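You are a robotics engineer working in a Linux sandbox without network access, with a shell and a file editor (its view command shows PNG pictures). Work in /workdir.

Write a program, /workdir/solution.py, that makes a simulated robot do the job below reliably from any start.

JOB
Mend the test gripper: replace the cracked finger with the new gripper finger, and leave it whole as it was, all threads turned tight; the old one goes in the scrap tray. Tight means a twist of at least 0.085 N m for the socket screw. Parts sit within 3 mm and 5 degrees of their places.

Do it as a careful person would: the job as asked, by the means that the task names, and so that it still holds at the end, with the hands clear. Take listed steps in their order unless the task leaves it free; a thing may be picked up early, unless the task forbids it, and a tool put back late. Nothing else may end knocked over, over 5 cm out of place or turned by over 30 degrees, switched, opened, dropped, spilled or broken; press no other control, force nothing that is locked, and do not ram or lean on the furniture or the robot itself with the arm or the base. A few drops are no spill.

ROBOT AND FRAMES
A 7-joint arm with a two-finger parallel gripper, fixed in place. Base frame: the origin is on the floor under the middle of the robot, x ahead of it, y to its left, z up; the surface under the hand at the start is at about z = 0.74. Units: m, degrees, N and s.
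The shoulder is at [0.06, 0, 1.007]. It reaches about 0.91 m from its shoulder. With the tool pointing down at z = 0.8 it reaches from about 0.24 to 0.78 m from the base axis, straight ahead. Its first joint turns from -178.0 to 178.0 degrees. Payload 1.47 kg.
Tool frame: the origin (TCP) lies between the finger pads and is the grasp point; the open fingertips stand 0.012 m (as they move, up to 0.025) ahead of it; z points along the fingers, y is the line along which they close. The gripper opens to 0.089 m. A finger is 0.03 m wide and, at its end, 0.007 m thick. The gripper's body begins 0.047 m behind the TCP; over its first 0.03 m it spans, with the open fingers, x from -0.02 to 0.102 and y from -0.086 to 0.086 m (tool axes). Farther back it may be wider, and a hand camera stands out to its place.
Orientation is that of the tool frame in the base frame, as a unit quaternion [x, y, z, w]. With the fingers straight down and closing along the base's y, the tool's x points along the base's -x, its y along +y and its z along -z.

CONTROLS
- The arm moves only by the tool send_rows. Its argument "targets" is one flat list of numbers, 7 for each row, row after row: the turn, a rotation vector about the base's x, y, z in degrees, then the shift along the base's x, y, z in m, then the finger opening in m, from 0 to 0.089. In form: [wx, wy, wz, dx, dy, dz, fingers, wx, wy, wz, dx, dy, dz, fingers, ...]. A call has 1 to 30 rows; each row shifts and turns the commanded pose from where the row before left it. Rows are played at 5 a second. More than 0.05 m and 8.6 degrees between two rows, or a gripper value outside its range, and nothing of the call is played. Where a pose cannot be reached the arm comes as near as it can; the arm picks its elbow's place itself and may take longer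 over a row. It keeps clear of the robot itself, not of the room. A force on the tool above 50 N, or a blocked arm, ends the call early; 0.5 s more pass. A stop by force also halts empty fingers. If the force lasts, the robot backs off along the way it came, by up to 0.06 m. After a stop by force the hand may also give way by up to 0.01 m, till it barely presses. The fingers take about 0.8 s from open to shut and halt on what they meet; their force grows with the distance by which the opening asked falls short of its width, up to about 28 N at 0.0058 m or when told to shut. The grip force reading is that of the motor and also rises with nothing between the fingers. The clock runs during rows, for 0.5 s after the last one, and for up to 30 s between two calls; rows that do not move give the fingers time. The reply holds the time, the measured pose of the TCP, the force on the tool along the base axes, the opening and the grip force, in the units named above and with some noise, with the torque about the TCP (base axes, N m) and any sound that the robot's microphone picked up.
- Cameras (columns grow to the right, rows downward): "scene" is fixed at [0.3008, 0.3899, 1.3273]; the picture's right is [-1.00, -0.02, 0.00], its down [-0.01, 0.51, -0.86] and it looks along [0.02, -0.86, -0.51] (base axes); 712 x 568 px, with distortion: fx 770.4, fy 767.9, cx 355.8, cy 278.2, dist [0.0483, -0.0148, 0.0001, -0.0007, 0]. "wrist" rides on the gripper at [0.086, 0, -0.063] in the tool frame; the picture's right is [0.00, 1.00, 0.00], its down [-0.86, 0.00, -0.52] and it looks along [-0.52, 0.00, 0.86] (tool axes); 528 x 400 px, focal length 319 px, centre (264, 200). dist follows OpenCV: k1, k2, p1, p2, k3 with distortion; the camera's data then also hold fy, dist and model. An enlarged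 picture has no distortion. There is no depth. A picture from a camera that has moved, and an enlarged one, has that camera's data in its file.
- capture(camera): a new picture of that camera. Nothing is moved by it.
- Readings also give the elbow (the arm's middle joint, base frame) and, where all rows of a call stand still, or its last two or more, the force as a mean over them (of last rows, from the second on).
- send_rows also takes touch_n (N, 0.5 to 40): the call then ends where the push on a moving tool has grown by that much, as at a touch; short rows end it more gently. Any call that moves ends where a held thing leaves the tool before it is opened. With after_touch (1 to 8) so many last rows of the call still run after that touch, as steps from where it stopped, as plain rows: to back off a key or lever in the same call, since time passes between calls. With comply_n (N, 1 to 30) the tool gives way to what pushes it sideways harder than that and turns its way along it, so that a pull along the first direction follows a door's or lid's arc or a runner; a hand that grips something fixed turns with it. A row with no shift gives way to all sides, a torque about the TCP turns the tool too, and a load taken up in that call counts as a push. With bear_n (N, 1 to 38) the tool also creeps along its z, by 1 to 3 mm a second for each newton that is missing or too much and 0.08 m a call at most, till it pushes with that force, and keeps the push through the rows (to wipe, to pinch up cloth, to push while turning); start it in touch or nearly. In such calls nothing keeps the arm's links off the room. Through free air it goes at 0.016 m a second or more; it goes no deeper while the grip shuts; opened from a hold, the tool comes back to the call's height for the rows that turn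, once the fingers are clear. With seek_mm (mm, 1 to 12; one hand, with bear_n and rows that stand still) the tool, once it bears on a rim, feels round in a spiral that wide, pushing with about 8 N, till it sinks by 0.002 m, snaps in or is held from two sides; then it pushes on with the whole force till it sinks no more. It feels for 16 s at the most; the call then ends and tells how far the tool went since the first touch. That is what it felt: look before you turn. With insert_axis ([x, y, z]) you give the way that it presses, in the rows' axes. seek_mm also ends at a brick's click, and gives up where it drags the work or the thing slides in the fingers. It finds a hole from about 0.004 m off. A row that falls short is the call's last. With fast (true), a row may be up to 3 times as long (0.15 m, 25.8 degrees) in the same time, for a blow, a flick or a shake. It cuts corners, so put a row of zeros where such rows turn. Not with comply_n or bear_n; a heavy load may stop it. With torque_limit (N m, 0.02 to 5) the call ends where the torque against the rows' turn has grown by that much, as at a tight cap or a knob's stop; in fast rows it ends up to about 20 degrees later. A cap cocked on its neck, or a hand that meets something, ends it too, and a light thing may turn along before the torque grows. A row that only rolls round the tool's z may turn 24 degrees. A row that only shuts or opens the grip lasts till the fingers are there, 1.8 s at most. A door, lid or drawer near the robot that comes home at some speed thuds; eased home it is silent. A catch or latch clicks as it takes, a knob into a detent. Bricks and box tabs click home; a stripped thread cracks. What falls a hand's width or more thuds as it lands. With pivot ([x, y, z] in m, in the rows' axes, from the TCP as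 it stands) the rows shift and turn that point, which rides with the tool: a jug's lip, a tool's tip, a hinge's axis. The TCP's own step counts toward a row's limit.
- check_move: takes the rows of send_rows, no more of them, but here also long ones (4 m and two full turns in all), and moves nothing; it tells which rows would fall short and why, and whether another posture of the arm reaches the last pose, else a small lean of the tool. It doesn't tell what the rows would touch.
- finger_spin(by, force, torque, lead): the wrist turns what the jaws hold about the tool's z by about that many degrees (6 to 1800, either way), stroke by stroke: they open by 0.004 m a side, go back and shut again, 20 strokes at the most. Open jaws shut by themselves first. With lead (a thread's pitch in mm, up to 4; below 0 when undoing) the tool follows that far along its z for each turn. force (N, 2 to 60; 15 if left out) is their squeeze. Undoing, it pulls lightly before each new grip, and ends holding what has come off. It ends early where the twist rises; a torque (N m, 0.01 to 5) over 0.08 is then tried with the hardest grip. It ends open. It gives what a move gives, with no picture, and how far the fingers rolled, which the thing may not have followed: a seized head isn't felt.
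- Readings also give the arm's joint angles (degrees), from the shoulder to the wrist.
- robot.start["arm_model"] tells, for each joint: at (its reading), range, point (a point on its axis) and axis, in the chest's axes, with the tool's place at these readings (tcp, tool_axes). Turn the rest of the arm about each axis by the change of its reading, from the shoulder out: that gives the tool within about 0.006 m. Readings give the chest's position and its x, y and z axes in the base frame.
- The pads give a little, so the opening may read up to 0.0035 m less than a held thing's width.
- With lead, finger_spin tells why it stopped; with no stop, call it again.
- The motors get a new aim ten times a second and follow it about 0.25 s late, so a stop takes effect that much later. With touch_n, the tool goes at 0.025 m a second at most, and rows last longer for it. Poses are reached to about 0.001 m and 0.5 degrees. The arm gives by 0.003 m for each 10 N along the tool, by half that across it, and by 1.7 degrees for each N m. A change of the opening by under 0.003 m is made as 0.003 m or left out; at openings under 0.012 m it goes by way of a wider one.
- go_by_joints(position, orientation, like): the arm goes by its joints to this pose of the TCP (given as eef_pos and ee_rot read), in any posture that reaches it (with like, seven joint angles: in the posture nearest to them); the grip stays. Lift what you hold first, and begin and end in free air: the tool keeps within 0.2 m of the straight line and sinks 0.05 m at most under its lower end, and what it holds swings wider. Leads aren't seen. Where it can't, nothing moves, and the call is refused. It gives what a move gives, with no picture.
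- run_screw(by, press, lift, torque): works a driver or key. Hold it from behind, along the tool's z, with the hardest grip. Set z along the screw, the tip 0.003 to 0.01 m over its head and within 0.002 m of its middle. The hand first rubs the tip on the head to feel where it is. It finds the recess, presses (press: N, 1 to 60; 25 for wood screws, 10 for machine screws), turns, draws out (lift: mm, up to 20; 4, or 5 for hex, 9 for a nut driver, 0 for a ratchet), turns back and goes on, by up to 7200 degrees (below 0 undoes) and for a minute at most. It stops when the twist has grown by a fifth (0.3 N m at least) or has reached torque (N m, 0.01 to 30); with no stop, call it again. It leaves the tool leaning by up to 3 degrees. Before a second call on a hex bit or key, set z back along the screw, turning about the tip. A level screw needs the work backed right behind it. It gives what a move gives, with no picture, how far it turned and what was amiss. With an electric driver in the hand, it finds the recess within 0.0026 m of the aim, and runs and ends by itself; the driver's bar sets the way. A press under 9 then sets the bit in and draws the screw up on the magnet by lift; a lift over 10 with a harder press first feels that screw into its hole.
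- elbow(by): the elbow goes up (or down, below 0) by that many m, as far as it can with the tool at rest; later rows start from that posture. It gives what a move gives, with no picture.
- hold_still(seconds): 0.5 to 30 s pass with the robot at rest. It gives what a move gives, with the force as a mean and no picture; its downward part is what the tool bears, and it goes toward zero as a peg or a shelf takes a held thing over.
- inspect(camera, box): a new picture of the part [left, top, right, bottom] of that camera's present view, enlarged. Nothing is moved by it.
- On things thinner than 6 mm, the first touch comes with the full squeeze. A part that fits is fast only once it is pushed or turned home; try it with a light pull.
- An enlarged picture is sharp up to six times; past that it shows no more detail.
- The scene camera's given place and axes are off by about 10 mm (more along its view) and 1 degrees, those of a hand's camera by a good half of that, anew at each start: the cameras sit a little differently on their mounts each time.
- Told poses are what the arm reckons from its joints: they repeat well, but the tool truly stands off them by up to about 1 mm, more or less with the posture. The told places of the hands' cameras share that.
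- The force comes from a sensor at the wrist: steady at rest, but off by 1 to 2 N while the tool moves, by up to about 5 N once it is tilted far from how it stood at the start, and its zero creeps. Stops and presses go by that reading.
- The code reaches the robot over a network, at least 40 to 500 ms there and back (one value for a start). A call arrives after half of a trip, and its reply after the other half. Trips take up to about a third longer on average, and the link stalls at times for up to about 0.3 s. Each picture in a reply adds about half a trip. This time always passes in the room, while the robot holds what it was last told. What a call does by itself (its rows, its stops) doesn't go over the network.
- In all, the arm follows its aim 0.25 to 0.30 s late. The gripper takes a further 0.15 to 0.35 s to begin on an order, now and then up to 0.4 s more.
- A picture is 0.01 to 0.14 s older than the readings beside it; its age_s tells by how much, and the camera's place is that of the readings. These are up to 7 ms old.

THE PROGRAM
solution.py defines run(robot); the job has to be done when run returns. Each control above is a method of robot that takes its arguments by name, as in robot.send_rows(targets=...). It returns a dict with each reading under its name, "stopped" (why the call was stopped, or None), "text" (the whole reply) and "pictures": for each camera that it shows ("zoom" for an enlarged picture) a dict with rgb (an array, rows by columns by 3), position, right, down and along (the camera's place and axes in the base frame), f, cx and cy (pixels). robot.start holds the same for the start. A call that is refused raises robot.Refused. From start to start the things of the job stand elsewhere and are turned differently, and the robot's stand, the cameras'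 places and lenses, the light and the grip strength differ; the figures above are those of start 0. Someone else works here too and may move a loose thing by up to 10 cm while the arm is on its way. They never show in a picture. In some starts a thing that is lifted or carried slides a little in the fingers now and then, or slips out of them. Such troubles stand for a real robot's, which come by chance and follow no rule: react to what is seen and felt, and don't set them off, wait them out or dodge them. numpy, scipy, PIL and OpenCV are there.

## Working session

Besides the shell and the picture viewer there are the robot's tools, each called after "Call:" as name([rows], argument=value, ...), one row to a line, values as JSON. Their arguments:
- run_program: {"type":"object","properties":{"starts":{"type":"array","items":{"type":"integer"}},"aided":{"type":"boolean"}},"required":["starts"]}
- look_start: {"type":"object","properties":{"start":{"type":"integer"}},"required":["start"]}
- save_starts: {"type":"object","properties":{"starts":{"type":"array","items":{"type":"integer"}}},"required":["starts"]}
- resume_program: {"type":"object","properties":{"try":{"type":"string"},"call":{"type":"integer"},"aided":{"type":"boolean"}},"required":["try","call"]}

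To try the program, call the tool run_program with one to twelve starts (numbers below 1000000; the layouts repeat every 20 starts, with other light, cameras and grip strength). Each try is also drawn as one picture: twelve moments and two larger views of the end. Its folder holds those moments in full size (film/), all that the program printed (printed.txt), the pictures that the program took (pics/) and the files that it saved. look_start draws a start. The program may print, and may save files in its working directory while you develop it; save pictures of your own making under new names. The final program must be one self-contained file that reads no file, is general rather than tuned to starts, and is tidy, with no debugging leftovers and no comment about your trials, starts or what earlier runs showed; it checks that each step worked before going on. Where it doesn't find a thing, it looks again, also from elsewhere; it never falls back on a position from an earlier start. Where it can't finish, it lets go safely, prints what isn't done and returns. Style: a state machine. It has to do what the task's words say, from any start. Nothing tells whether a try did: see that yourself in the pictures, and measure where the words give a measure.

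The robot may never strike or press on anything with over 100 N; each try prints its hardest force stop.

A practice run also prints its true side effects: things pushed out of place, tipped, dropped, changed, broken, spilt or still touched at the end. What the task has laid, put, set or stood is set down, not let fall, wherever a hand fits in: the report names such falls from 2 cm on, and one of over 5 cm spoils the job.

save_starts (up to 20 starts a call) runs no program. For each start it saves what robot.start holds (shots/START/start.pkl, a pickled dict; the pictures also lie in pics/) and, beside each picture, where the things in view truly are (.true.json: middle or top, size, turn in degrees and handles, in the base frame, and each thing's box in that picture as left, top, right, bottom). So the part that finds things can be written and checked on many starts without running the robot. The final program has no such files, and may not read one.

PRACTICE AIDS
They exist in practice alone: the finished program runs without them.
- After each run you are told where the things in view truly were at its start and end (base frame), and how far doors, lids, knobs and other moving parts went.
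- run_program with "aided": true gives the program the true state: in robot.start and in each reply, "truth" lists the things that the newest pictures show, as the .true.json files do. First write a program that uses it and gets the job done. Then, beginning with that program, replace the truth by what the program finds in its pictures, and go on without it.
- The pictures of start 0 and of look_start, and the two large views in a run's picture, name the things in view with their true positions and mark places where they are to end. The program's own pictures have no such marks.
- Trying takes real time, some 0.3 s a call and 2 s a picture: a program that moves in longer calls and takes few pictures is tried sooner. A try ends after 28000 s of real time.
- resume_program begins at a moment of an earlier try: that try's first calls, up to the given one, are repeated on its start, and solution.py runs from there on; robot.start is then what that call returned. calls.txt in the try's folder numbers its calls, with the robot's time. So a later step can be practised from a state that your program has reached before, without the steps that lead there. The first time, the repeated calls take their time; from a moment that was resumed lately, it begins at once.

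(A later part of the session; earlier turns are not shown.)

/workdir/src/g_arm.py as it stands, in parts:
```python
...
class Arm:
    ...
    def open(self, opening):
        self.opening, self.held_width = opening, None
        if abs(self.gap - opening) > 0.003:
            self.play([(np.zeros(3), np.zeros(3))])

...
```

```bash
cd /workdir; python3 - <<'E'
import json
L=[json.loads(l) for l in open('runs/029_start98/log.jsonl')]
for l in L[150:160]:
    a=l['args']; r=l['reply']
    t=a.get('targets')
    print(l['n'],l['call'],(len(t)//7, [round(x,4) for x in t[:7]]) if t else '',{k:v for k,v in a.items() if k!='targets'}, r.get('eef_pos'), r.get('finger_gap'), r.get('grip_force'), r.get('ft_force'), r.get('stopped'))
E
cat src/h_place.py | sed -n 1,471p
```

```text
151 send_rows (15, [-0.0339, 0.0034, 22.6933, 0.0, 0.0, 0.0, 0.0]) {'bear_n': 3, 'torque_limit': 0.6} [0.489, -0.1636, 0.8766] 0.0157 28.0 [-0.8, -1.7, 2.9] None
152 send_rows (1, [0.0, 0.0, 0.0, 0.0, 0.0, 0.0, 0.089]) {} [0.4893, -0.1627, 0.8748] 0.0884 0.2 [0.0, -0.3, 0.2] None
153 send_rows (2, [-0.0552, 0.0154, 0.0, -0.0001, -0.0002, 0.0159, 0.089]) {} [0.4889, -0.1636, 0.9069] 0.0884 0.1 [-0.1, -0.1, 0.1] None
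154 send_rows (15, [0.0061, 0.0219, -22.6933, 0.0, 0.0, 0.0, 0.089]) {} [0.4886, -0.1635, 0.9073] 0.0884 0.0 [0.0, -0.1, 0.2] None
155 capture  {'camera': 'wrist'} None None None None None
156 send_rows (3, [-0.0073, 0.0216, 0.0036, 0.0001, 0.0001, -0.0102, 0.089]) {} [0.4891, -0.1626, 0.8759] 0.0884 0.0 [0.0, -0.4, 0.3] None
157 send_rows (1, [0.0, 0.0, 0.0, 0.0, 0.0, 0.0, 0.0]) {} [0.4887, -0.1627, 0.8757] 0.0157 27.7 [-0.4, -0.4, 0.1] stopped in row 1: the held thing left the tool; the commanded pose is now the measured one
158 send_rows (1, [0.0, 0.0, 0.0, 0.0, 0.0, 0.0, 0.089]) {} [0.4888, -0.1627, 0.8759] 0.0887 0.0 [-0.4, -0.4, 0.4] None
159 send_rows (17, [0.0, 0.0, 0.0, 0.0, 0.0, 0.0, 0.089]) {} [0.4872, -0.1541, 1.0065] 0.0887 0.1 [-0.3, -0.3, 0.3] None
160 inspect  {'camera': 'wrist', 'box': [84, 20, 454, 300]} None None None None None

# ---------------------------------------------------------------- the things on the bench

# Spots round a hole at which a tip feels for it, the nearest first.
HOPS = [np.zeros(3)] + [radius * turn(UP, angle)[0] for radius, start in ((0.0016, 0), (0.0028, 30), (0.0034, 0))
                        for angle in start + np.array([0, 180, 60, 240, 120, 300])]


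class Thing:
    """A thing with its looks, its pose as last known, and a word for where it is."""

    def __init__(self, name, place, shape, marks=None, fall=None, bulk=None):
        self.name, self.place, self.shape, self.marks, self.fall = name, place, shape, marks, fall
        self.bulk = bulk        # the room that it takes up, if that is less than its shape shows
        self.pose = None
        self.fell_at = None     # where to start searching for it, if that pose no longer holds
        self.tried = []         # where it has been searched for since it was last held
        self.fumbles = 0

    def lose(self, fell_at=None):
        self.place, self.fell_at = "unknown", fell_at

    @property
    def corners(self):
        return np.concatenate([part.corners for part in self.shape])

    def solids(self, pose):
        return [Part(None, pose(part.corners)) for part in self.bulk or self.shape if part.walls is not None]

    def lying(self, point, yaw, roll):
        """Its pose when it lies rolled about its x axis, with its middle over a point and its foot level with that."""
        R = turn(UP, yaw) @ turn([1, 0, 0], roll)
        middle = R @ (self.corners.min(0) + self.corners.max(0)) / 2
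        return Pose(point - [*middle[:2], (self.corners @ R[2]).min()], R)


def cloud(boxes):
    """Points all over the faces of the box that bounds each set of corners."""
    points = []
    for low, high in ((corners.min(0), corners.max(0)) for corners in boxes):
        grid = box(*(np.linspace(a, b, int((b - a) / 0.005) + 2) for a, b in zip(low, high)))
        points.append(grid[np.any((grid == low) | (grid == high), axis=1)])
    return np.concatenate(points)


def along_sight(eye, pose, z):
    """A pose moved along the line on which it is seen, to where it has a given z."""
    return Pose(eye + (pose.p - eye) * (z - eye[2]) / (pose.p - eye)[2], pose.R)


class Skyline:
    """How high things reach over each square millimetre of the bench, with some room round them."""

    def __init__(self, things, room=ROOM):
        self.middle, heights = things[0].pose.p[:2], np.full((1000, 1000), BENCH, np.float32)
        solids = [thing.pose(part.corners) for thing in things for part in thing.bulk or thing.shape]
        for corners in sorted(solids, key=lambda corners: corners[:, 2].max()):
            cv2.fillConvexPoly(heights, cv2.convexHull(self.cells(corners)), float(corners[:, 2].max()))
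        disc = cv2.getStructuringElement(cv2.MORPH_ELLIPSE, (2 * round(room * 1000) + 1,) * 2)
        self.heights = cv2.dilate(heights, disc)

    def cells(self, points):
        return np.int32((points[:, :2] - self.middle) * 1000 + 500.5)

    def headroom(self, points):
        columns, rows = np.clip(self.cells(points), 0, 999).T
        return float(np.min(points[:, 2] - self.heights[rows, columns]))


class Workplace:
    """What is known of the bench, with the moves and looks that all steps share."""

    def __init__(self, robot):
        self.robot = robot
        self.arm = Arm(robot)
        self.eye = Eye(robot, self.arm)
        self.gripper = Thing("the test gripper", "bench", gripper_shape(), GRIPPER_MARKS)
        self.leaflet = Thing("the leaflet", "bench", leaflet_shape([LEAFLET_FRONT] * LEAFLET_STRIPS))
        self.tray = Thing("the scrap tray", "bench", tray_shape(), TRAY_MARKS, bulk=tray_bulk())
        self.block = Thing("the key's block", "bench", block_shape(), BLOCK_MARKS)
        self.key = Thing("the hex key", "block", key_shape(), fall=KEY_FALL)
        self.old = Thing("the cracked finger", "channel", finger_shape(None), fall=FINGER_FALL)
        self.new = Thing("the new finger", "bench", finger_shape("blue"), FINGER_MARKS, FINGER_FALL)
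        self.screws = {x: Thing(f"the {side} screw", "seated", screw_shape(), fall=SCREW_FALL)
                       for x, side in zip(HOLES, ("front", "rear"))}
        self.things = [self.gripper, self.leaflet, self.tray, self.block, self.key, self.old, self.new,
                       *self.screws.values()]
        self.held = None        # the thing in the hand
        self.hold = None        # its pose in the tool frame
        self.misses = 0         # how many steps in a row have failed with that hold
        self.earlier = [None, None]

    @property
    def frame(self):
        return self.gripper.pose

    @property
    def seat(self):
        """A finger's pose in the channel."""
        return self.frame.shifted(CHANNEL * UP)

    def others(self, *but):
        return [thing for thing in self.things if thing.pose is not None and thing not in (self.held, *but)]

    def screws_that_are(self, *places):
        return [x for x, screw in self.screws.items() if screw.place in places]

    # ---- moving

    def past_wall(self, pose, points):
        """How far the wrist, or some points of the tool frame, would come too near the wall."""
        wrist = self.frame.local(pose(0, 0, -WRIST_BACK))[1] - WRIST_RADIUS
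        return max(0.0, WALL - min(wrist, self.frame.local(pose(points))[:, 1].min()))

    def fitting(self, opening, *but, room=ROOM):
        """A test of whether the arm reaches some poses with the hand clear of all things but some."""
        def clear(pose):
            return skyline.headroom(pose(hand)) > -0.002 and not self.past_wall(pose, hand)

        skyline, hand = Skyline(self.others(*but), room), cloud(hand_shape(opening))
        return lambda *poses: all(map(clear, poses)) and self.arm.reaches(*poses)

    def access(self, thing):
        """A sieve for grips (pose, width) on a thing: it yields those that the hand gets to, with the play it has."""
        fitting = cache(lambda opening, room: self.fitting(opening, thing, room=room))
        return lambda grips: ((pose, width, play) for play, room in ((PLAY, ROOM), (SNUG, ROOM / 2))
                              for pose, width in grips if fitting(width + play, room)(pose, pose.shifted(0.04 * UP)))

    def route(self, goal):
        """Poses that lead to a goal: straight, or by way of an upright tool if the wrist cannot follow that."""
        start = self.arm.aim
        poses = self.arm.path(start, goal, 0.02)
        if max(start.R[2, 2], goal.R[2, 2]) > -0.97 and not self.arm.reaches(*poses[1:-1:2]):
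            ways = [start, *(Pose(pose.p, tool_down(pose.yaw)) for pose in (start, goal)), goal]
            poses = [pose for a, b in zip(ways, ways[1:]) for pose in self.arm.path(a, b, 0.02)]
        return poses

    def travel(self, goal):
        """Goes to a pose in free air, lifting the hand and what it holds over whatever is in between."""
        skyline, points = Skyline(self.others()), cloud(hand_shape(self.arm.gap))
        if self.held:
            points = np.r_[points, self.hold(cloud([part.corners for part in self.held.shape]))]
        poses = [pose.shifted(self.past_wall(pose, points) * self.frame.R[:, 1]) for pose in self.route(goal)]
        lifts = np.array([max(0.0, HOVER - 0.001 - skyline.headroom(pose(points))) for pose in poses])
        heights = np.array([pose.p[2] for pose in poses]) + lifts
        heights = np.maximum.reduce([heights, np.r_[heights[1:], 0] * (np.r_[lifts[1:], 0] > 0),
                                     np.r_[0, heights[:-1]] * (np.r_[0, lifts[:-1]] > 0)])
        heights = np.minimum(np.maximum.accumulate(heights), np.maximum.accumulate(heights[::-1])[::-1])
        self.arm.move(*(Pose([*pose.p[:2], z], pose.R) for pose, z in zip(poses, heights)), goal)
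        if not self.held:
            self.arm.raise_elbow()

    def spread(self, opening):
        """Sets the empty hand's opening, first rising if there is no room for that."""
        lack = HOVER - Skyline(self.others()).headroom(self.arm.pose(cloud(hand_shape(opening))))
        if lack > 0.003:
            self.arm.shift(lack * UP)
        self.arm.open(opening)

    def tool_for(self, pose):
        """Where the tool has to be for the held thing to take a pose."""
        return pose * self.hold.inverse()

    def held_pose(self):
        return self.arm.pose * self.hold

    def grasp(self, thing, width):
        """Shuts the hand on a thing; the pads bring it to their middle and square it up."""
        opening = self.arm.opening
        if not self.arm.grip(width):
            thing.lose()
            self.arm.open(opening)
            raise Trouble(f"the fingers did not get hold of {thing.name}")
        hold, middle = self.arm.pose.inverse() * thing.pose, thing.corners[:, 2].max() / 2 * UP
        across = max(np.r_[hold.R.T, -hold.R.T], key=lambda axis: axis[1])
        squared = Rotation.from_rotvec(np.cross(across, [0, 1, 0])).as_matrix() @ hold.R
        self.hold = Pose(hold(middle) * [1, 0, 1] - squared @ middle, squared)
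        self.held, self.misses = thing, 0
        thing.place, thing.fumbles, thing.tried = "hand", 0, []

    def take(self, thing, grip, width, play=PLAY):
        """Comes down on a thing by feel and grasps it."""
        thing.fumbles += 1
        self.spread(width + play)
        self.travel(grip.shifted(0.04 * UP))
        self.arm.settle(grip.shifted(0.02 * UP))
        if self.arm.move(grip, step=0.004, touch=4) and self.arm.pose.p[2] > grip.p[2] + 0.005:
            thing.lose()
            self.arm.shift(0.02 * UP)
            raise Trouble(f"the fingers met something on their way to {thing.name}")
        self.grasp(thing, width)

    def lift(self, height, stuck="unknown"):
        """Lifts the held thing by feel. If it does not come, it is left, and its place is named so."""
        thing = self.held
        if self.arm.shift(height * UP, step=0.005, touch=9):
            self.release(thing.pose)
            thing.place = stuck
            raise Trouble(f"{thing.name} is stuck")

    def let_go(self, pose, opening):
        """Opens the hand on the held thing, which should then have some pose."""
        thing, self.held = self.held, None
        thing.pose = pose
        thing.lose()
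        self.arm.open(opening)

    def release(self, pose):
        self.let_go(pose, self.arm.gap + SNUG)
        self.arm.shift(-0.05 * self.arm.pose.R[:, 2])

    def lay(self, pose, rest=None):
        """Lowers the held thing by feel towards a pose, and lets go."""
        self.travel(self.tool_for(pose.shifted(0.02 * UP)))
        self.arm.shift(-0.035 * UP, step=0.003, touch=3)
        self.release(rest or pose)

    def settle(self, pose):
        self.arm.settle(self.tool_for(pose), self.hold.p)

    def probe(self, pose, under):
        """Lowers the held thing towards a pose and up to `under` below it; gives the height at which it touched."""
        way = pose.p - self.held_pose().p
        self.arm.probe(way * [1, 1, 0], under - way[2])
        return self.held_pose().p[2] - BACK_OFF - pose.p[2]

    def sink(self, mouth, depth, hops):
        """Lowers the held thing's tip into a hole, feeling round if it lands beside it; tells whether it went in.

        If it did not, the touches have at least shown how far the tip stands out of the hand.
        """
        self.settle(mouth.shifted(HOVER * UP))
        along, landed = turn(UP, self.arm.pose.yaw), 0.0
        for hop in HOPS[:hops]:
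            level = self.probe(mouth.shifted(along @ hop), depth + 0.002)
            if level < max(-0.0025, landed - 0.006):
                return True
            landed = level
        self.hold = self.arm.pose.inverse() * self.held_pose().shifted(-landed * UP)
        return False

    def free_spots(self, thing, good=lambda rest: True):
        """Some free places nearby where a thing would lie `good`, each as (point, heading, roll)."""
        def free(rest):
            ground = rest(body) * [1, 1, 0] + (BENCH + 0.001) * UP
            on_bench = np.all(self.frame.local(ground)[:, :2] > (BENCH_EDGE, WALL))
            return on_bench and skyline.headroom(ground) > 0 and good(rest)

        skyline, fall = Skyline(self.others(thing)), thing.fall
        body = cloud([np.r_[thing.corners - fall.margin, thing.corners + fall.margin]])
        near = self.arm.pose.p if thing.place in ("hand", "slipped") else thing.pose.p
        points = [self.frame(x, y, 0) for x in np.arange(-0.17, 0.05, 0.03) for y in np.arange(-0.23, 0.2, 0.03)]
        spots = product(sorted(points, key=lambda point: np.linalg.norm(point - near)),
                        self.frame.yaw + np.arange(-180, 180, 30), {rest for _, rest in fall.layings})
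        return list(islice((spot for spot in spots if free(thing.lying(*spot))), 100))

    def laying(self, thing, hold, width, spots):
        """A thing's poses when let go and at rest, on the first of some spots where a hold allows that, or None."""
        fits, hand = self.fitting(width + SNUG, thing), np.concatenate(hand_shape(width))
        for roll, rest_roll in thing.fall.layings:
            if (thing.lying(0.004 * UP, 0, roll) * hold.inverse())(hand)[:, 2].min() > 0:
                for point, yaw, _ in (spot for spot in spots if spot[2] == rest_roll):
                    pose = thing.lying(point, yaw, roll)
                    if fits(*(pose.shifted(z * UP) * hold.inverse() for z in (0.004, 0.04))):
                        return pose, thing.lying(point, yaw, rest_roll)
        return None

    # ---- looking

    def look(self, at=None, width=None):
        """A view in which the held thing counts as part of the hand."""
        view = self.eye.look(at, width)
        if self.held:
            view.screens += self.held.solids(self.held_pose())
        return view

    def overview(self):
        """Two views of the whole work area."""
        if not self.held:
            self.spread(OPEN)
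        views = []
        for side, earlier in zip((0.03, -0.14), self.earlier):
            self.travel(Pose(self.frame(-0.05, side, 0.31), tool_down(self.frame.yaw, 28)))
            views.append(self.look())
            views[-1].earlier = earlier
        return views

    def glance(self):
        """Looks over the bench, to find again what has been moved and to tell later what has changed."""
        self.earlier = [None, None]
        self.earlier = views = self.overview()
        for thing in (self.tray, self.block, self.new):
            if thing.place == "bench" and self.fit_flat(views, thing.shape, thing.pose, 0.003)[1] < 0.55:
                self.find(thing, views)

    def beside(self, points):
        """Which points lie off the test gripper's plate."""
        return np.any(np.abs(self.frame.local(points)[..., :2] - [0.014, 0.034]) > [0.12, 0.08], axis=-1)

    def find(self, thing, views):
        """Searches views for a thing that stands on the bench."""
        with_key = thing is self.block and self.key.place == "block"
        marks = thing.marks + STOWED_KEY_MARKS * with_key
        rough, score = search(views, marks, self.frame.p, 0.32, 0.0025, 360, self.beside)
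        if score < 0.5:
            raise Trouble(f"{thing.name} is not to be seen")
        ways = [rough, Pose.flat(rough.p, rough.yaw + 180)] if thing is self.block and not with_key else [rough]
        thing.pose, _ = max((self.fit_flat(views, thing.shape, way, 0.005) for way in ways), key=lambda fit: fit[1])
        if with_key:
            self.key.pose = self.key_at_rest()

    def see_leaflet(self, views):
        """Finds the leaflet's foot: where the bare bench ends behind the test gripper and the key's block."""
        grid = level_grid(Pose(self.frame(LEAFLET_FRONT + 0.03, 0, 0), self.frame.R), (0.03, 0.3), 0.003)
        bare = sum(view.sample(grid, colour_maps(view)["bench"]) for view in views) + 0.05
        fronts = [LEAFLET_FRONT + 0.003 * min(map(run_end, strip)) for strip in np.array_split(bare, LEAFLET_STRIPS)]
        self.leaflet.shape = leaflet_shape(np.maximum(fronts, self.frame.local(self.block.pose.p)[0] + 0.06))

    def key_at_rest(self):
        yaw = self.frame.yaw + wrap(self.block.pose.yaw + 90 - self.frame.yaw, 180)
        return Pose.flat(self.block.pose(KEY_HOLE, 0, KEY_REST), yaw)

    @staticmethod
    def fit_flat(views, shape, guess, reach):
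        return fit_shape(views, shape, lambda x: guess.nudged([0, 0, x[0], x[1], x[2], 0]), 3, reach)

    def confirm(self, thing, middle, width, measure=True):
        """Looks at a thing from close by. If it is not where it was, it is searched for and the step starts anew."""
        pose, share = self.fit_flat([self.look(thing.pose(middle), width)], thing.shape, thing.pose, 0.004)
        if share < (0.55 if measure else 0.3):
            self.find(thing, self.overview())
            raise Trouble(f"{thing.name} was not where it had been")
        if measure:
            thing.pose = pose

    def view_from(self, side, point, width):
        """A close view of a point, from the left (+1) or the right (-1)."""
        angles = ((60, 0), (40, 0), (70, 20), (40, 20), (20, 0), (20, 30), (10, 45), (-10, 0))
        stances = (holding(point, ahead, self.arm.bearing(point) + side * yaw, pitch)
                   for ahead in ((0.01, 0, 0.13), (0.01, 0, 0.19), (0.01, 0.06, 0.15)) for yaw, pitch in angles)
        self.travel(sure(first(stances, self.fitting(OPEN))))
        return self.look(point, width)

    def borne(self, thing, margin):
        """A test of whether a thing could rest in a pose, neither floating nor sunk into the bench."""
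        skyline, body = Skyline(self.others(thing)), cloud([part.corners for part in thing.shape])
        return lambda pose: skyline.headroom(pose(body)) < margin and pose(thing.corners)[:, 2].min() > BENCH - margin

    def spot(self, thing):
        """Searches the bench for a fallen thing, first near where it was lost; gives poses that it may have there."""
        def allowed(points):
            apart = [np.linalg.norm(points[..., :2] - point[:2], axis=-1) > 0.012 for point in barred]
            in_tray = np.all(np.abs(self.tray.pose.local(points)[..., :2]) < (0.085, 0.06), axis=-1)
            return np.all(apart + [~in_tray | (thing is not self.key)], axis=0)

        views, fall, borne = self.overview(), thing.fall, self.borne(thing, 0.016)
        misleading = {self.key: self.tray.solids(self.tray.pose), self.old: self.old.solids(self.seat)}
        for view in views:
            view.screens += misleading.get(thing, [])
        if thing.marks and not thing.tried:
            upright, score = search(views, thing.marks, self.frame.p, 0.32, 0.0025, 360, self.beside)
            if score > 0.6:
                return [upright]
        barred = thing.tried + [self.new.pose(x, 0, 0) for x in self.screws_that_are("new finger")]
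        if fall is SCREW_FALL:
            barred += [self.frame(x, 0, 0) for x in HOLES]
            barred += [other.pose(fall.middle) for other in self.others(thing) if other.fall is fall]
        turns = [turn(UP, yaw) @ turn([0, 1, 0], tilt) @ turn([1, 0, 0], roll)
                 for yaw, tilt, roll in product(fall.yaws, fall.tilts, fall.rolls)]
        patches = [(z, ringed(fall.colour, fall.half, 0.007, z))
                   for z in np.arange(0.006, 0.13 if thing is self.key else 0.065, 0.008)]
        for radius in (0.09, 0.3):
            finds = [(*search(views, marks, thing.fell_at, radius, 0.0025, 180, allowed), z) for z, marks in patches]
            for patch, score, z in sorted(finds, key=lambda find: find[2] - find[1]):
                poses = list(filter(borne, (patch * Pose(z * UP - R @ fall.middle, R) for R in turns)))
                if score > 0.55 and poses:
                    return poses
        thing.fell_at, thing.tried = None, []
        raise Trouble(f"{thing.name} is not to be seen")

    def locate(self, thing):
        """Measures a thing in whatever pose: where it should be, or else wherever it shows on the bench."""
        fall, fallen = thing.fall, thing.fell_at is not None
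        starts = self.spot(thing) if fallen else [thing.pose]
        point = starts[0](fall.middle)
        thing.tried += [point] * fallen
        self.spread(OPEN)
        views = [self.view_from(side, point, fall.span) for side in self.arm.sides()]
        for view, other in product(views, self.others(thing, self.leaflet)):
            view.screens += other.solids(other.pose)
        parts = [Part(part.look or "steel", part.corners) for part in thing.shape]
        rounds = 6 if fallen or fall is not SCREW_FALL else 0
        pose, share = fit_freely(views, parts, starts, rounds, self.borne(thing, 0.006))
        if share < 0.6:
            thing.lose(thing.fell_at if fallen else point)
            raise Trouble(f"{thing.name} is not where it seemed to be")
        thing.pose = pose

    # ---- measuring the key, and what the hand holds

    def fit_held(self, views, starts, stiffness, reach):
        """Fits the held thing from some holds on. It can slide along the pads: x and z, weighed by their stiffness."""
        prior = np.array([0.5, 0.02, 0.5, stiffness[0], 0.5, stiffness[1]])
        places = [lambda x, start=start: self.arm.pose.nudged(x) * start for start in starts]
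        pose, share = fit_best(views, self.held.shape, places, 6, reach, lambda x: prior * x)
        if share < 0.4:
            raise Trouble(f"{self.held.name} cannot be made out in the hand")
        return self.arm.pose.inverse() * pose

    def slid(self, slides):
        """The hold after each of some slides (x, z, turn)."""
        return [Pose([x, 0, z], turn([0, 1, 0], angle)) * self.hold for x, z, angle in slides]

    def match_handle(self, view, holds):
        """Takes on the hold that a view shows, of some that bring the key's handle ever farther up in the picture."""
        edge = [0.0268 * np.sign(self.hold.R[0, 0]), 0, KEY_LENGTH - 0.0078]
        redness = cue(view.sample(self.arm.pose([[hold([edge])[0] for hold in holds]])), "red")[0]
        hold = holds[run_end(redness - 0.5)]
        if np.linalg.norm(hold([edge]) - self.hold([edge])) > 0.002:
            self.hold = hold

    def see_key_lean(self):
        """Measures how the held key leans in the jaws while a socket keeps its tip in place."""
        leans = [turn([0, 1, 0], angle) for angle in np.arange(20, -20, -0.1)]
        self.match_handle(self.eye.look(), [Pose(self.hold.p, lean @ self.hold.R) for lean in leans])

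    def see_held_key(self):
        """Measures the held key against a plain background: first its handle, then the end of its dark shaft."""
        view, down = self.eye.look(), -self.arm.pose.R[2]
        self.match_handle(view, [self.hold.shifted(slide * down) for slide in np.arange(-0.015, 0.035, 0.0001)])
        handle = Pose(self.hold(0, 0, KEY_LENGTH), np.eye(3))
        holds = [Pose(handle.p, turn([0, 1, 0], angle)) * handle.inverse() * self.hold
                 for angle in np.arange(-20, 20, 0.1)]
        tips = np.array([hold.p for hold in holds]) + np.array([[[0, y, 0]] for y in (0, -0.006, 0.006)])
        dark = cue(view.sample(self.arm.pose(tips)), "dark")
        shaft = np.clip(dark[0] - dark[1:].max(0), 0, 0.4)
        hold = holds[40 + np.correlate(shaft, np.repeat([1, -1], 40)).argmax()]
        self.hold = self.fit_held([view, self.eye.look(self.arm.pose(hold.p), 0.05)], [hold], (2, 2), 0.002)

    def see_standing_key(self, tip, sunk):
        """Measures how the key stands whose tip is sunk into something at a known point."""
        def fit(leans):
            places = [lambda x, lean=lean: upright.nudged([*(x[:2] + lean), x[2], 0, 0, x[3]]) for lean in leans]
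            return fit_best(views, shape, places, 4, 0.004, lambda x: 2 * x[3:])

        views, upright = [self.eye.look()], Pose.flat(tip, self.key.pose.yaw)
        shape = self.key.shape + [Part(None, prism(0.006, (-0.002, sunk + 0.004), 8))]
        pose, share = fit([(0, 0)])
        if share < 0.7:
            pose, share = fit(product(np.linspace(-0.3, 0.3, 11), repeat=2))
        if share < 0.55:
            self.key.lose(tip)
            raise Trouble("the key does not stand where it was left")
        self.key.pose = Pose(tip, pose.R)
        return self.key.pose

    def gauge_key(self, yaw):
        """Finds the held key's tip by a look, and by a touch on the finger between the screws."""
        skyline, disc = Skyline(self.others()), prism(0.012, [0.001], 8)
        grounds = [self.frame(x, y, 0) for y in (-0.068, -0.09) for x in (0, 0.025, -0.025, 0.05, -0.05, 0.075)]
        ground = max(grounds, key=lambda point: skyline.headroom(point + disc) > 0)
        sight = self.tool_for(Pose.flat(np.zeros(3), yaw))(self.eye.mount.p)
        self.travel(self.tool_for(Pose.flat(ground + sight * 0.068 / sight[2], yaw)))
        self.see_held_key()
        spot = Pose.flat(self.frame(0, 0, CHANNEL + TANG), yaw)
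        self.travel(self.tool_for(spot.shifted((HEAD + FREE + HOVER) * UP)))
        self.arm.shift(-(HEAD + FREE + 2 * HOVER) * UP, step=0.003, touch=3)
        tip = self.held_pose()
        slide = tip.p[2] - spot.p[2]
        tip = tip.shifted(-slide * UP) if slide > 0.0025 else along_sight(self.eye.pose.p, tip, spot.p[2])
        self.hold = self.arm.pose.inverse() * tip
```

Call:
run_program(starts=[100,102,103,104,105,106,107,108,109,110,122,124], aided=false)

```text
start 100: the program ran to its end; ended at 839 s after 473 calls; force stops 0; side effects: none; picture: runs/030_start100/film.png
truly, at the start (base frame, m): gripper finger middle [0.125, -0.36, 0.75], turned -2.0 degrees; socket screw middle [0.3, -0.462, 0.773], turned -135.0 degrees; socket screw middle [0.282, -0.443, 0.773], turned -135.0 degrees; cracked finger middle [0.267, -0.425, 0.778], turned -135.0 degrees; scrap top [0.421, -0.294, 0.744], turned -135.0 degrees; scrap tray middle [0.421, -0.294, 0.754], turned -135.0 degrees; plug-in relay middle [0.513, -0.152, 0.758], turned -135.0 degrees; plug-in relay middle [0.561, -0.2, 0.758], turned -135.0 degrees; processor card middle [0.615, -0.265, 0.776], turned -135.0 degrees; motor driver middle [0.477, -0.074, 0.753], turned -135.0 degrees; leaflet middle [0.551, -0.541, 0.873], turned -131.0 degrees; card stand middle [0.617, -0.267, 0.748], turned -135.0 degrees; motor driver middle [0.527, -0.025, 0.755], turned -135.0 degrees
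truly, at the end (base frame, m): gripper finger middle [0.267, -0.425, 0.778], turned -135.0 degrees; socket screw middle [0.3, -0.462, 0.773], turned 86.0 degrees; socket screw middle [0.282, -0.443, 0.773], turned 149.0 degrees; cracked finger middle [0.423, -0.295, 0.754], turned -135.0 degrees; scrap top [0.421, -0.294, 0.744], turned -135.0 degrees; hex key middle [0.206, -0.654, 0.797], turned 57.0 degrees; scrap tray middle [0.421, -0.294, 0.754], turned -135.0 degrees; tool block middle [0.221, -0.632, 0.756], turned -124.0 degrees; leaflet middle [0.551, -0.541, 0.873], turned -131.0 degrees
done
t 839.3 calls 473

start 102: the program ran to its end; ended at 953 s after 478 calls; force stops 0; side effects: none; picture: runs/030_start102/film.png
truly, at the start (base frame, m): gripper finger middle [0.43, 0.16, 0.75], turned 113.0 degrees; socket screw middle [0.426, 0.336, 0.773], turned -45.0 degrees; socket screw middle [0.408, 0.317, 0.773], turned -45.0 degrees; cracked finger middle [0.389, 0.302, 0.778], turned -45.0 degrees; scrap top [0.258, 0.456, 0.744], turned -45.0 degrees; hex key middle [0.572, 0.228, 0.797], turned -14.0 degrees; tool block middle [0.548, 0.235, 0.756], turned -14.0 degrees; scrap tray middle [0.258, 0.456, 0.754], turned -45.0 degrees
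truly, at the end (base frame, m): gripper finger middle [0.389, 0.302, 0.778], turned -45.0 degrees; socket screw middle [0.426, 0.336, 0.773], turned -161.0 degrees; socket screw middle [0.408, 0.317, 0.773], turned -86.0 degrees; cracked finger middle [0.26, 0.458, 0.754], turned -45.0 degrees; scrap top [0.258, 0.456, 0.744], turned -45.0 degrees; hex key middle [0.572, 0.23, 0.797], turned 165.0 degrees; tool block middle [0.547, 0.235, 0.756], turned -15.0 degrees; scrap tray middle [0.258, 0.456, 0.754], turned -45.0 degrees; leaflet middle [0.618, 0.587, 0.873], turned -44.0 degrees; plug-in relay middle [0.117, 0.548, 0.758], turned -45.0 degrees
done
t 953.1 calls 478

start 103: the program ran to its end; ended at 422 s after 221 calls; force stops 0; side effects: none; picture: runs/030_start103/film.png
truly, at the start (base frame, m): gripper finger middle [0.458, 0.197, 0.75], turned 26.0 degrees; socket screw middle [0.497, 0.407, 0.773], turned -45.0 degrees; socket screw middle [0.479, 0.388, 0.773], turned -45.0 degrees; cracked finger middle [0.46, 0.373, 0.778], turned -45.0 degrees; scrap top [0.329, 0.527, 0.744], turned -45.0 degrees; motor driver middle [0.11, 0.583, 0.753], turned -45.0 degrees; plug-in relay middle [0.187, 0.619, 0.758], turned -45.0 degrees; motor driver middle [0.06, 0.633, 0.755], turned -45.0 degrees; plug-in relay middle [0.235, 0.667, 0.758], turned -45.0 degrees; motor driver middle [0.011, 0.682, 0.753], turned -45.0 degrees; scrap tray middle [0.329, 0.527, 0.754], turned -45.0 degrees; processor card middle [0.3, 0.722, 0.776], turned -45.0 degrees; card stand middle [0.302, 0.723, 0.748], turned -45.0 degrees
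truly, at the end (base frame, m): gripper finger middle [0.458, 0.197, 0.75], turned 26.0 degrees; socket screw middle [0.497, 0.407, 0.778], turned 53.0 degrees; socket screw middle [0.465, 0.302, 0.744], turned -31.0 degrees; cracked finger middle [0.46, 0.373, 0.778], turned -45.0 degrees; scrap top [0.329, 0.527, 0.744], turned -45.0 degrees; hex key middle [0.65, 0.273, 0.797], turned 146.0 degrees; tool block middle [0.627, 0.289, 0.756], turned -34.0 degrees; scrap tray middle [0.329, 0.527, 0.754], turned -45.0 degrees; leaflet middle [0.61, 0.662, 0.873], turned -42.0 degrees
insert_screw: it slipped out of the fingers
fetch_stray: the hand cannot get at the front screw
fetch_stray: the hand cannot get at the front screw
fetch_stray: the hand cannot get at the front screw
fetch_stray: the hand cannot get at the front screw
fetch_stray: the hand cannot get at the front screw
fetch_stray: the hand cannot get at the front screw
fetch_stray: the hand cannot get at the front screw
fetch_stray: the hand cannot get at the front screw
fetch_stray: the hand cannot get at the front screw
fetch_stray: the hand cannot get at the front screw
not done: the cracked finger is not in the scrap tray
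not done: the new finger is not fitted
not done: the front screw is not tight in the new finger
not done: the rear screw is not tight in the new finger
t 421.6 calls 221

start 104: the program ran to its end; ended at 981 s after 460 calls; force stops 0; side effects: none; picture: runs/030_start104/film.png
truly, at the start (base frame, m): gripper finger middle [0.171, -0.567, 0.75], turned 162.0 degrees; socket screw middle [0.336, -0.497, 0.773], turned -135.0 degrees; socket screw middle [0.317, -0.479, 0.773], turned -135.0 degrees; cracked finger middle [0.302, -0.46, 0.778], turned -135.0 degrees; scrap top [0.456, -0.329, 0.744], turned -135.0 degrees; scrap tray middle [0.456, -0.329, 0.754], turned -135.0 degrees; plug-in relay middle [0.548, -0.187, 0.758], turned -135.0 degrees
truly, at the end (base frame, m): gripper finger middle [0.302, -0.46, 0.778], turned -134.0 degrees; socket screw middle [0.336, -0.497, 0.773], turned 94.0 degrees; socket screw middle [0.317, -0.479, 0.773], turned 65.0 degrees; cracked finger middle [0.457, -0.331, 0.754], turned -135.0 degrees; scrap top [0.456, -0.329, 0.744], turned -135.0 degrees; hex key middle [0.315, -0.706, 0.797], turned 45.0 degrees; scrap tray middle [0.456, -0.329, 0.754], turned -135.0 degrees; tool block middle [0.332, -0.689, 0.756], turned -137.0 degrees
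done
t 980.6 calls 460

start 105: the program ran to its end; ended at 892 s after 496 calls; force stops 0; side effects: none; picture: runs/030_start105/film.png
truly, at the start (base frame, m): gripper finger middle [0.475, 0.235, 0.75], turned -126.0 degrees; socket screw middle [0.426, 0.407, 0.773], turned -45.0 degrees; socket screw middle [0.408, 0.388, 0.773], turned -45.0 degrees; cracked finger middle [0.389, 0.373, 0.778], turned -45.0 degrees; scrap top [0.258, 0.527, 0.744], turned -45.0 degrees; scrap tray middle [0.258, 0.527, 0.754], turned -45.0 degrees; plug-in relay middle [0.117, 0.619, 0.758], turned -45.0 degrees; plug-in relay middle [0.165, 0.667, 0.758], turned -45.0 degrees; processor card middle [0.229, 0.722, 0.776], turned -45.0 degrees; card stand middle [0.231, 0.723, 0.748], turned -45.0 degrees; hex key middle [0.536, 0.279, 0.797], turned -41.0 degrees
truly, at the end (base frame, m): gripper finger middle [0.39, 0.373, 0.778], turned -45.0 degrees; socket screw middle [0.426, 0.407, 0.773], turned 141.0 degrees; socket screw middle [0.408, 0.388, 0.773], turned 146.0 degrees; cracked finger middle [0.258, 0.529, 0.754], turned -45.0 degrees; scrap top [0.258, 0.527, 0.744], turned -45.0 degrees; hex key middle [0.536, 0.279, 0.797], turned -41.0 degrees; tool block middle [0.517, 0.297, 0.756], turned -41.0 degrees; scrap tray middle [0.258, 0.527, 0.754], turned -45.0 degrees; leaflet middle [0.646, 0.539, 0.873], turned -43.0 degrees
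done
t 891.5 calls 496

start 106: the program ran to its end; ended at 795 s after 473 calls; force stops 0; side effects: none; picture: runs/030_start106/film.png
truly, at the start (base frame, m): gripper finger middle [0.474, 0.246, 0.75], turned -57.0 degrees; socket screw middle [0.462, 0.442, 0.773], turned -45.0 degrees; socket screw middle [0.443, 0.424, 0.773], turned -45.0 degrees; cracked finger middle [0.425, 0.408, 0.778], turned -45.0 degrees; scrap top [0.293, 0.562, 0.744], turned -45.0 degrees; hex key middle [0.577, 0.338, 0.797], turned -48.0 degrees; tool block middle [0.561, 0.358, 0.756], turned -48.0 degrees
truly, at the end (base frame, m): gripper finger middle [0.424, 0.407, 0.778], turned -45.0 degrees; socket screw middle [0.462, 0.442, 0.773], turned 152.0 degrees; socket screw middle [0.443, 0.424, 0.773], turned 160.0 degrees; cracked finger middle [0.296, 0.563, 0.754], turned -44.0 degrees; scrap top [0.293, 0.562, 0.744], turned -45.0 degrees; hex key middle [0.579, 0.338, 0.797], turned 132.0 degrees; tool block middle [0.561, 0.358, 0.756], turned -48.0 degrees; scrap tray middle [0.293, 0.562, 0.754], turned -45.0 degrees; leaflet middle [0.616, 0.619, 0.873], turned -46.0 degrees
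done
t 795.2 calls 473

start 107: the program ran to its end; ended at 1032 s after 494 calls; force stops 0; side effects: none; picture: runs/030_start107/film.png
truly, at the start (base frame, m): gripper finger middle [0.118, -0.479, 0.75], turned -153.0 degrees; socket screw middle [0.3, -0.462, 0.773], turned -135.0 degrees; socket screw middle [0.282, -0.443, 0.773], turned -135.0 degrees; cracked finger middle [0.267, -0.425, 0.778], turned -135.0 degrees; scrap top [0.421, -0.294, 0.744], turned -135.0 degrees; plug-in relay middle [0.513, -0.152, 0.758], turned -135.0 degrees; motor driver middle [0.477, -0.074, 0.753], turned -135.0 degrees; plug-in relay middle [0.561, -0.2, 0.758], turned -135.0 degrees; motor driver middle [0.527, -0.025, 0.755], turned -135.0 degrees; scrap tray middle [0.421, -0.294, 0.754], turned -135.0 degrees; processor card middle [0.615, -0.265, 0.776], turned -135.0 degrees; card stand middle [0.617, -0.267, 0.748], turned -135.0 degrees; motor driver middle [0.576, 0.025, 0.753], turned -135.0 degrees; motor driver middle [0.626, 0.074, 0.755], turned -135.0 degrees
truly, at the end (base frame, m): gripper finger middle [0.142, -0.474, 0.75], turned -146.0 degrees; socket screw middle [0.166, -0.517, 0.751], turned -79.0 degrees; socket screw middle [0.153, -0.495, 0.75], turned -44.0 degrees; cracked finger middle [0.421, -0.295, 0.754], turned -135.0 degrees; scrap top [0.421, -0.294, 0.744], turned -135.0 degrees; hex key middle [0.226, -0.645, 0.797], turned -117.0 degrees; scrap tray middle [0.421, -0.294, 0.754], turned -135.0 degrees; tool block middle [0.238, -0.622, 0.756], turned -117.0 degrees; leaflet middle [0.575, -0.56, 0.873], turned -143.0 degrees; plug-in relay middle [0.513, -0.152, 0.758], turned -135.0 degrees
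scrap_old: it slipped out of the fingers
check_thing: the cracked finger is not to be seen
fit_new: it slipped out of the fingers
check_thing: the rear screw is not where it seemed to be
check_thing: the rear screw is not where it seemed to be
check_thing: the rear screw is not where it seemed to be
check_thing: the rear screw is not where it seemed to be
check_thing: the rear screw is not where it seemed to be
check_thing: the rear screw is not where it seemed to be
fetch_stray: the fingers did not get hold of the rear screw
fetch_stray: the fingers did not get hold of the rear screw
fetch_stray: the fingers did not get hold of the rear screw
fetch_stray: the fingers did not get hold of the rear screw
fetch_stray: the fingers did not get hold of the rear screw
fetch_stray: the fingers did not get hold of the rear screw
fetch_stray: the fingers did not get hold of the rear screw
fetch_stray: the fingers did not get hold of the rear screw
fetch_stray: the fingers did not get hold of the rear screw
fetch_stray: the fingers did not get hold of the rear screw
not done: the new finger is not fitted
not done: the front screw is not tight in the new finger
not done: the rear screw is not tight in the new finger
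t 1031.8 calls 494

start 108: the program ran to its end; ended at 832 s after 462 calls; force stops 0; side effects: none; picture: runs/030_start108/film.png
truly, at the start (base frame, m): gripper finger middle [0.373, -0.229, 0.75], turned -35.0 degrees; socket screw middle [0.489, -0.064, 0.773], turned -90.0 degrees; socket screw middle [0.463, -0.064, 0.773], turned -90.0 degrees; cracked finger middle [0.439, -0.061, 0.778], turned -90.0 degrees; scrap top [0.455, 0.14, 0.744], turned -90.0 degrees; plug-in relay middle [0.42, 0.305, 0.758], turned -90.0 degrees; plug-in relay middle [0.488, 0.305, 0.758], turned -90.0 degrees; processor card middle [0.572, 0.298, 0.776], turned -90.0 degrees; motor driver middle [0.34, 0.335, 0.753], turned -90.0 degrees; motor driver middle [0.34, 0.405, 0.755], turned -90.0 degrees; card stand middle [0.575, 0.298, 0.748], turned -90.0 degrees; motor driver middle [0.34, 0.475, 0.753], turned -90.0 degrees; scrap tray middle [0.455, 0.14, 0.754], turned -90.0 degrees; motor driver middle [0.34, 0.545, 0.755], turned -90.0 degrees; leaflet middle [0.759, 0.51, 0.873], turned -90.0 degrees
truly, at the end (base frame, m): gripper finger middle [0.439, -0.061, 0.778], turned -90.0 degrees; socket screw middle [0.489, -0.064, 0.773], turned 124.0 degrees; socket screw middle [0.463, -0.064, 0.773], turned 167.0 degrees; cracked finger middle [0.456, 0.139, 0.754], turned -91.0 degrees; scrap top [0.455, 0.14, 0.744], turned -90.0 degrees; hex key middle [0.499, -0.258, 0.797], turned 79.0 degrees; tool block middle [0.505, -0.232, 0.756], turned -101.0 degrees; scrap tray middle [0.455, 0.14, 0.754], turned -90.0 degrees; leaflet middle [0.779, -0.094, 0.873], turned -89.0 degrees
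done
t 832.2 calls 462

start 109: the program ran to its end; ended at 864 s after 468 calls; force stops 0; side effects: none; picture: runs/030_start109/film.png
truly, at the start (base frame, m): gripper finger middle [0.575, 0.046, 0.75], turned -171.0 degrees; socket screw middle [0.568, 0.265, 0.773], turned -45.0 degrees; socket screw middle [0.549, 0.247, 0.773], turned -45.0 degrees; cracked finger middle [0.531, 0.232, 0.778], turned -45.0 degrees; scrap top [0.4, 0.385, 0.744], turned -45.0 degrees; plug-in relay middle [0.258, 0.477, 0.758], turned -45.0 degrees; motor driver middle [0.18, 0.442, 0.753], turned -45.0 degrees; motor driver middle [0.131, 0.491, 0.755], turned -45.0 degrees; plug-in relay middle [0.306, 0.525, 0.758], turned -45.0 degrees; motor driver middle [0.081, 0.541, 0.753], turned -45.0 degrees; processor card middle [0.371, 0.58, 0.776], turned -45.0 degrees; motor driver middle [0.032, 0.59, 0.755], turned -45.0 degrees; card stand middle [0.373, 0.582, 0.748], turned -45.0 degrees; scrap tray middle [0.4, 0.385, 0.754], turned -45.0 degrees; leaflet middle [0.353, 0.862, 0.873], turned -45.0 degrees
truly, at the end (base frame, m): gripper finger middle [0.531, 0.232, 0.778], turned -44.0 degrees; socket screw middle [0.568, 0.265, 0.773], turned -171.0 degrees; socket screw middle [0.549, 0.247, 0.773], turned 44.0 degrees; cracked finger middle [0.399, 0.387, 0.754], turned -45.0 degrees; scrap top [0.4, 0.385, 0.744], turned -45.0 degrees; hex key middle [0.727, 0.178, 0.797], turned -35.0 degrees; tool block middle [0.706, 0.193, 0.756], turned -35.0 degrees; scrap tray middle [0.4, 0.385, 0.754], turned -45.0 degrees; leaflet middle [0.788, 0.391, 0.873], turned -59.0 degrees
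done
t 863.9 calls 468

start 110: the program ran to its end; ended at 901 s after 468 calls; force stops 0; side effects: none; picture: runs/030_start110/film.png
truly, at the start (base frame, m): gripper finger middle [0.094, -0.467, 0.75], turned 85.0 degrees; socket screw middle [0.23, -0.462, 0.773], turned -135.0 degrees; socket screw middle [0.211, -0.443, 0.773], turned -135.0 degrees; cracked finger middle [0.196, -0.425, 0.778], turned -135.0 degrees; scrap top [0.35, -0.294, 0.744], turned -135.0 degrees; scrap tray middle [0.35, -0.294, 0.754], turned -135.0 degrees; processor card middle [0.545, -0.265, 0.776], turned -135.0 degrees; plug-in relay middle [0.49, -0.2, 0.758], turned -135.0 degrees; leaflet middle [0.347, -0.665, 0.873], turned -146.0 degrees; plug-in relay middle [0.442, -0.152, 0.758], turned -135.0 degrees; hex key middle [0.151, -0.605, 0.797], turned -138.0 degrees; card stand middle [0.547, -0.267, 0.748], turned -135.0 degrees; tool block middle [0.171, -0.589, 0.756], turned -138.0 degrees; motor driver middle [0.407, -0.074, 0.753], turned -135.0 degrees
truly, at the end (base frame, m): gripper finger middle [0.196, -0.425, 0.778], turned -134.0 degrees; socket screw middle [0.23, -0.462, 0.773], turned 73.0 degrees; socket screw middle [0.211, -0.443, 0.773], turned 107.0 degrees; cracked finger middle [0.349, -0.294, 0.754], turned -135.0 degrees; scrap top [0.35, -0.294, 0.744], turned -135.0 degrees; hex key middle [0.151, -0.606, 0.797], turned -139.0 degrees; tool block middle [0.171, -0.589, 0.756], turned -138.0 degrees; scrap tray middle [0.35, -0.294, 0.754], turned -135.0 degrees; leaflet middle [0.347, -0.665, 0.873], turned -146.0 degrees
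done
t 900.5 calls 468

start 122: the program ran to its end; ended at 954 s after 529 calls; force stops 0; side effects: none; picture: runs/030_start122/film.png
truly, at the start (base frame, m): gripper finger middle [0.43, 0.16, 0.75], turned 113.0 degrees; socket screw middle [0.426, 0.336, 0.773], turned -45.0 degrees; socket screw middle [0.408, 0.317, 0.773], turned -45.0 degrees; cracked finger middle [0.389, 0.302, 0.778], turned -45.0 degrees; scrap top [0.258, 0.456, 0.744], turned -45.0 degrees; scrap tray middle [0.258, 0.456, 0.754], turned -45.0 degrees; hex key middle [0.572, 0.228, 0.797], turned -14.0 degrees; tool block middle [0.548, 0.235, 0.756], turned -14.0 degrees; leaflet middle [0.618, 0.587, 0.873], turned -44.0 degrees; processor card middle [0.229, 0.651, 0.776], turned -45.0 degrees; plug-in relay middle [0.165, 0.596, 0.758], turned -45.0 degrees; plug-in relay middle [0.117, 0.548, 0.758], turned -45.0 degrees; card stand middle [0.231, 0.653, 0.748], turned -45.0 degrees
truly, at the end (base frame, m): gripper finger middle [0.389, 0.302, 0.778], turned -45.0 degrees; socket screw middle [0.426, 0.336, 0.773], turned -161.0 degrees; socket screw middle [0.408, 0.317, 0.773], turned -109.0 degrees; cracked finger middle [0.259, 0.457, 0.754], turned -45.0 degrees; scrap top [0.258, 0.456, 0.744], turned -45.0 degrees; hex key middle [0.574, 0.227, 0.797], turned 166.0 degrees; tool block middle [0.548, 0.236, 0.756], turned -14.0 degrees; scrap tray middle [0.258, 0.456, 0.754], turned -45.0 degrees; leaflet middle [0.618, 0.587, 0.873], turned -44.0 degrees; plug-in relay middle [0.117, 0.548, 0.758], turned -45.0 degrees
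fit_new: it slipped out of the fingers
take_key: it slipped out of the fingers
done
t 953.9 calls 529

start 124: the program ran to its end; ended at 882 s after 465 calls; force stops 0; side effects: none; picture: runs/030_start124/film.png
truly, at the start (base frame, m): gripper finger middle [0.171, -0.567, 0.75], turned 162.0 degrees; socket screw middle [0.336, -0.497, 0.773], turned -135.0 degrees; socket screw middle [0.317, -0.479, 0.773], turned -135.0 degrees; cracked finger middle [0.302, -0.46, 0.778], turned -135.0 degrees; scrap top [0.456, -0.329, 0.744], turned -135.0 degrees
truly, at the end (base frame, m): gripper finger middle [0.301, -0.46, 0.778], turned -135.0 degrees; socket screw middle [0.336, -0.497, 0.773], turned 91.0 degrees; socket screw middle [0.317, -0.479, 0.773], turned 135.0 degrees; cracked finger middle [0.458, -0.33, 0.754], turned -135.0 degrees; scrap top [0.456, -0.329, 0.744], turned -135.0 degrees; hex key middle [0.316, -0.706, 0.797], turned 45.0 degrees; scrap tray middle [0.456, -0.329, 0.754], turned -135.0 degrees; tool block middle [0.332, -0.688, 0.756], turned -137.0 degrees; plug-in relay middle [0.548, -0.187, 0.758], turned -135.0 degrees
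done
t 881.5 calls 465
```

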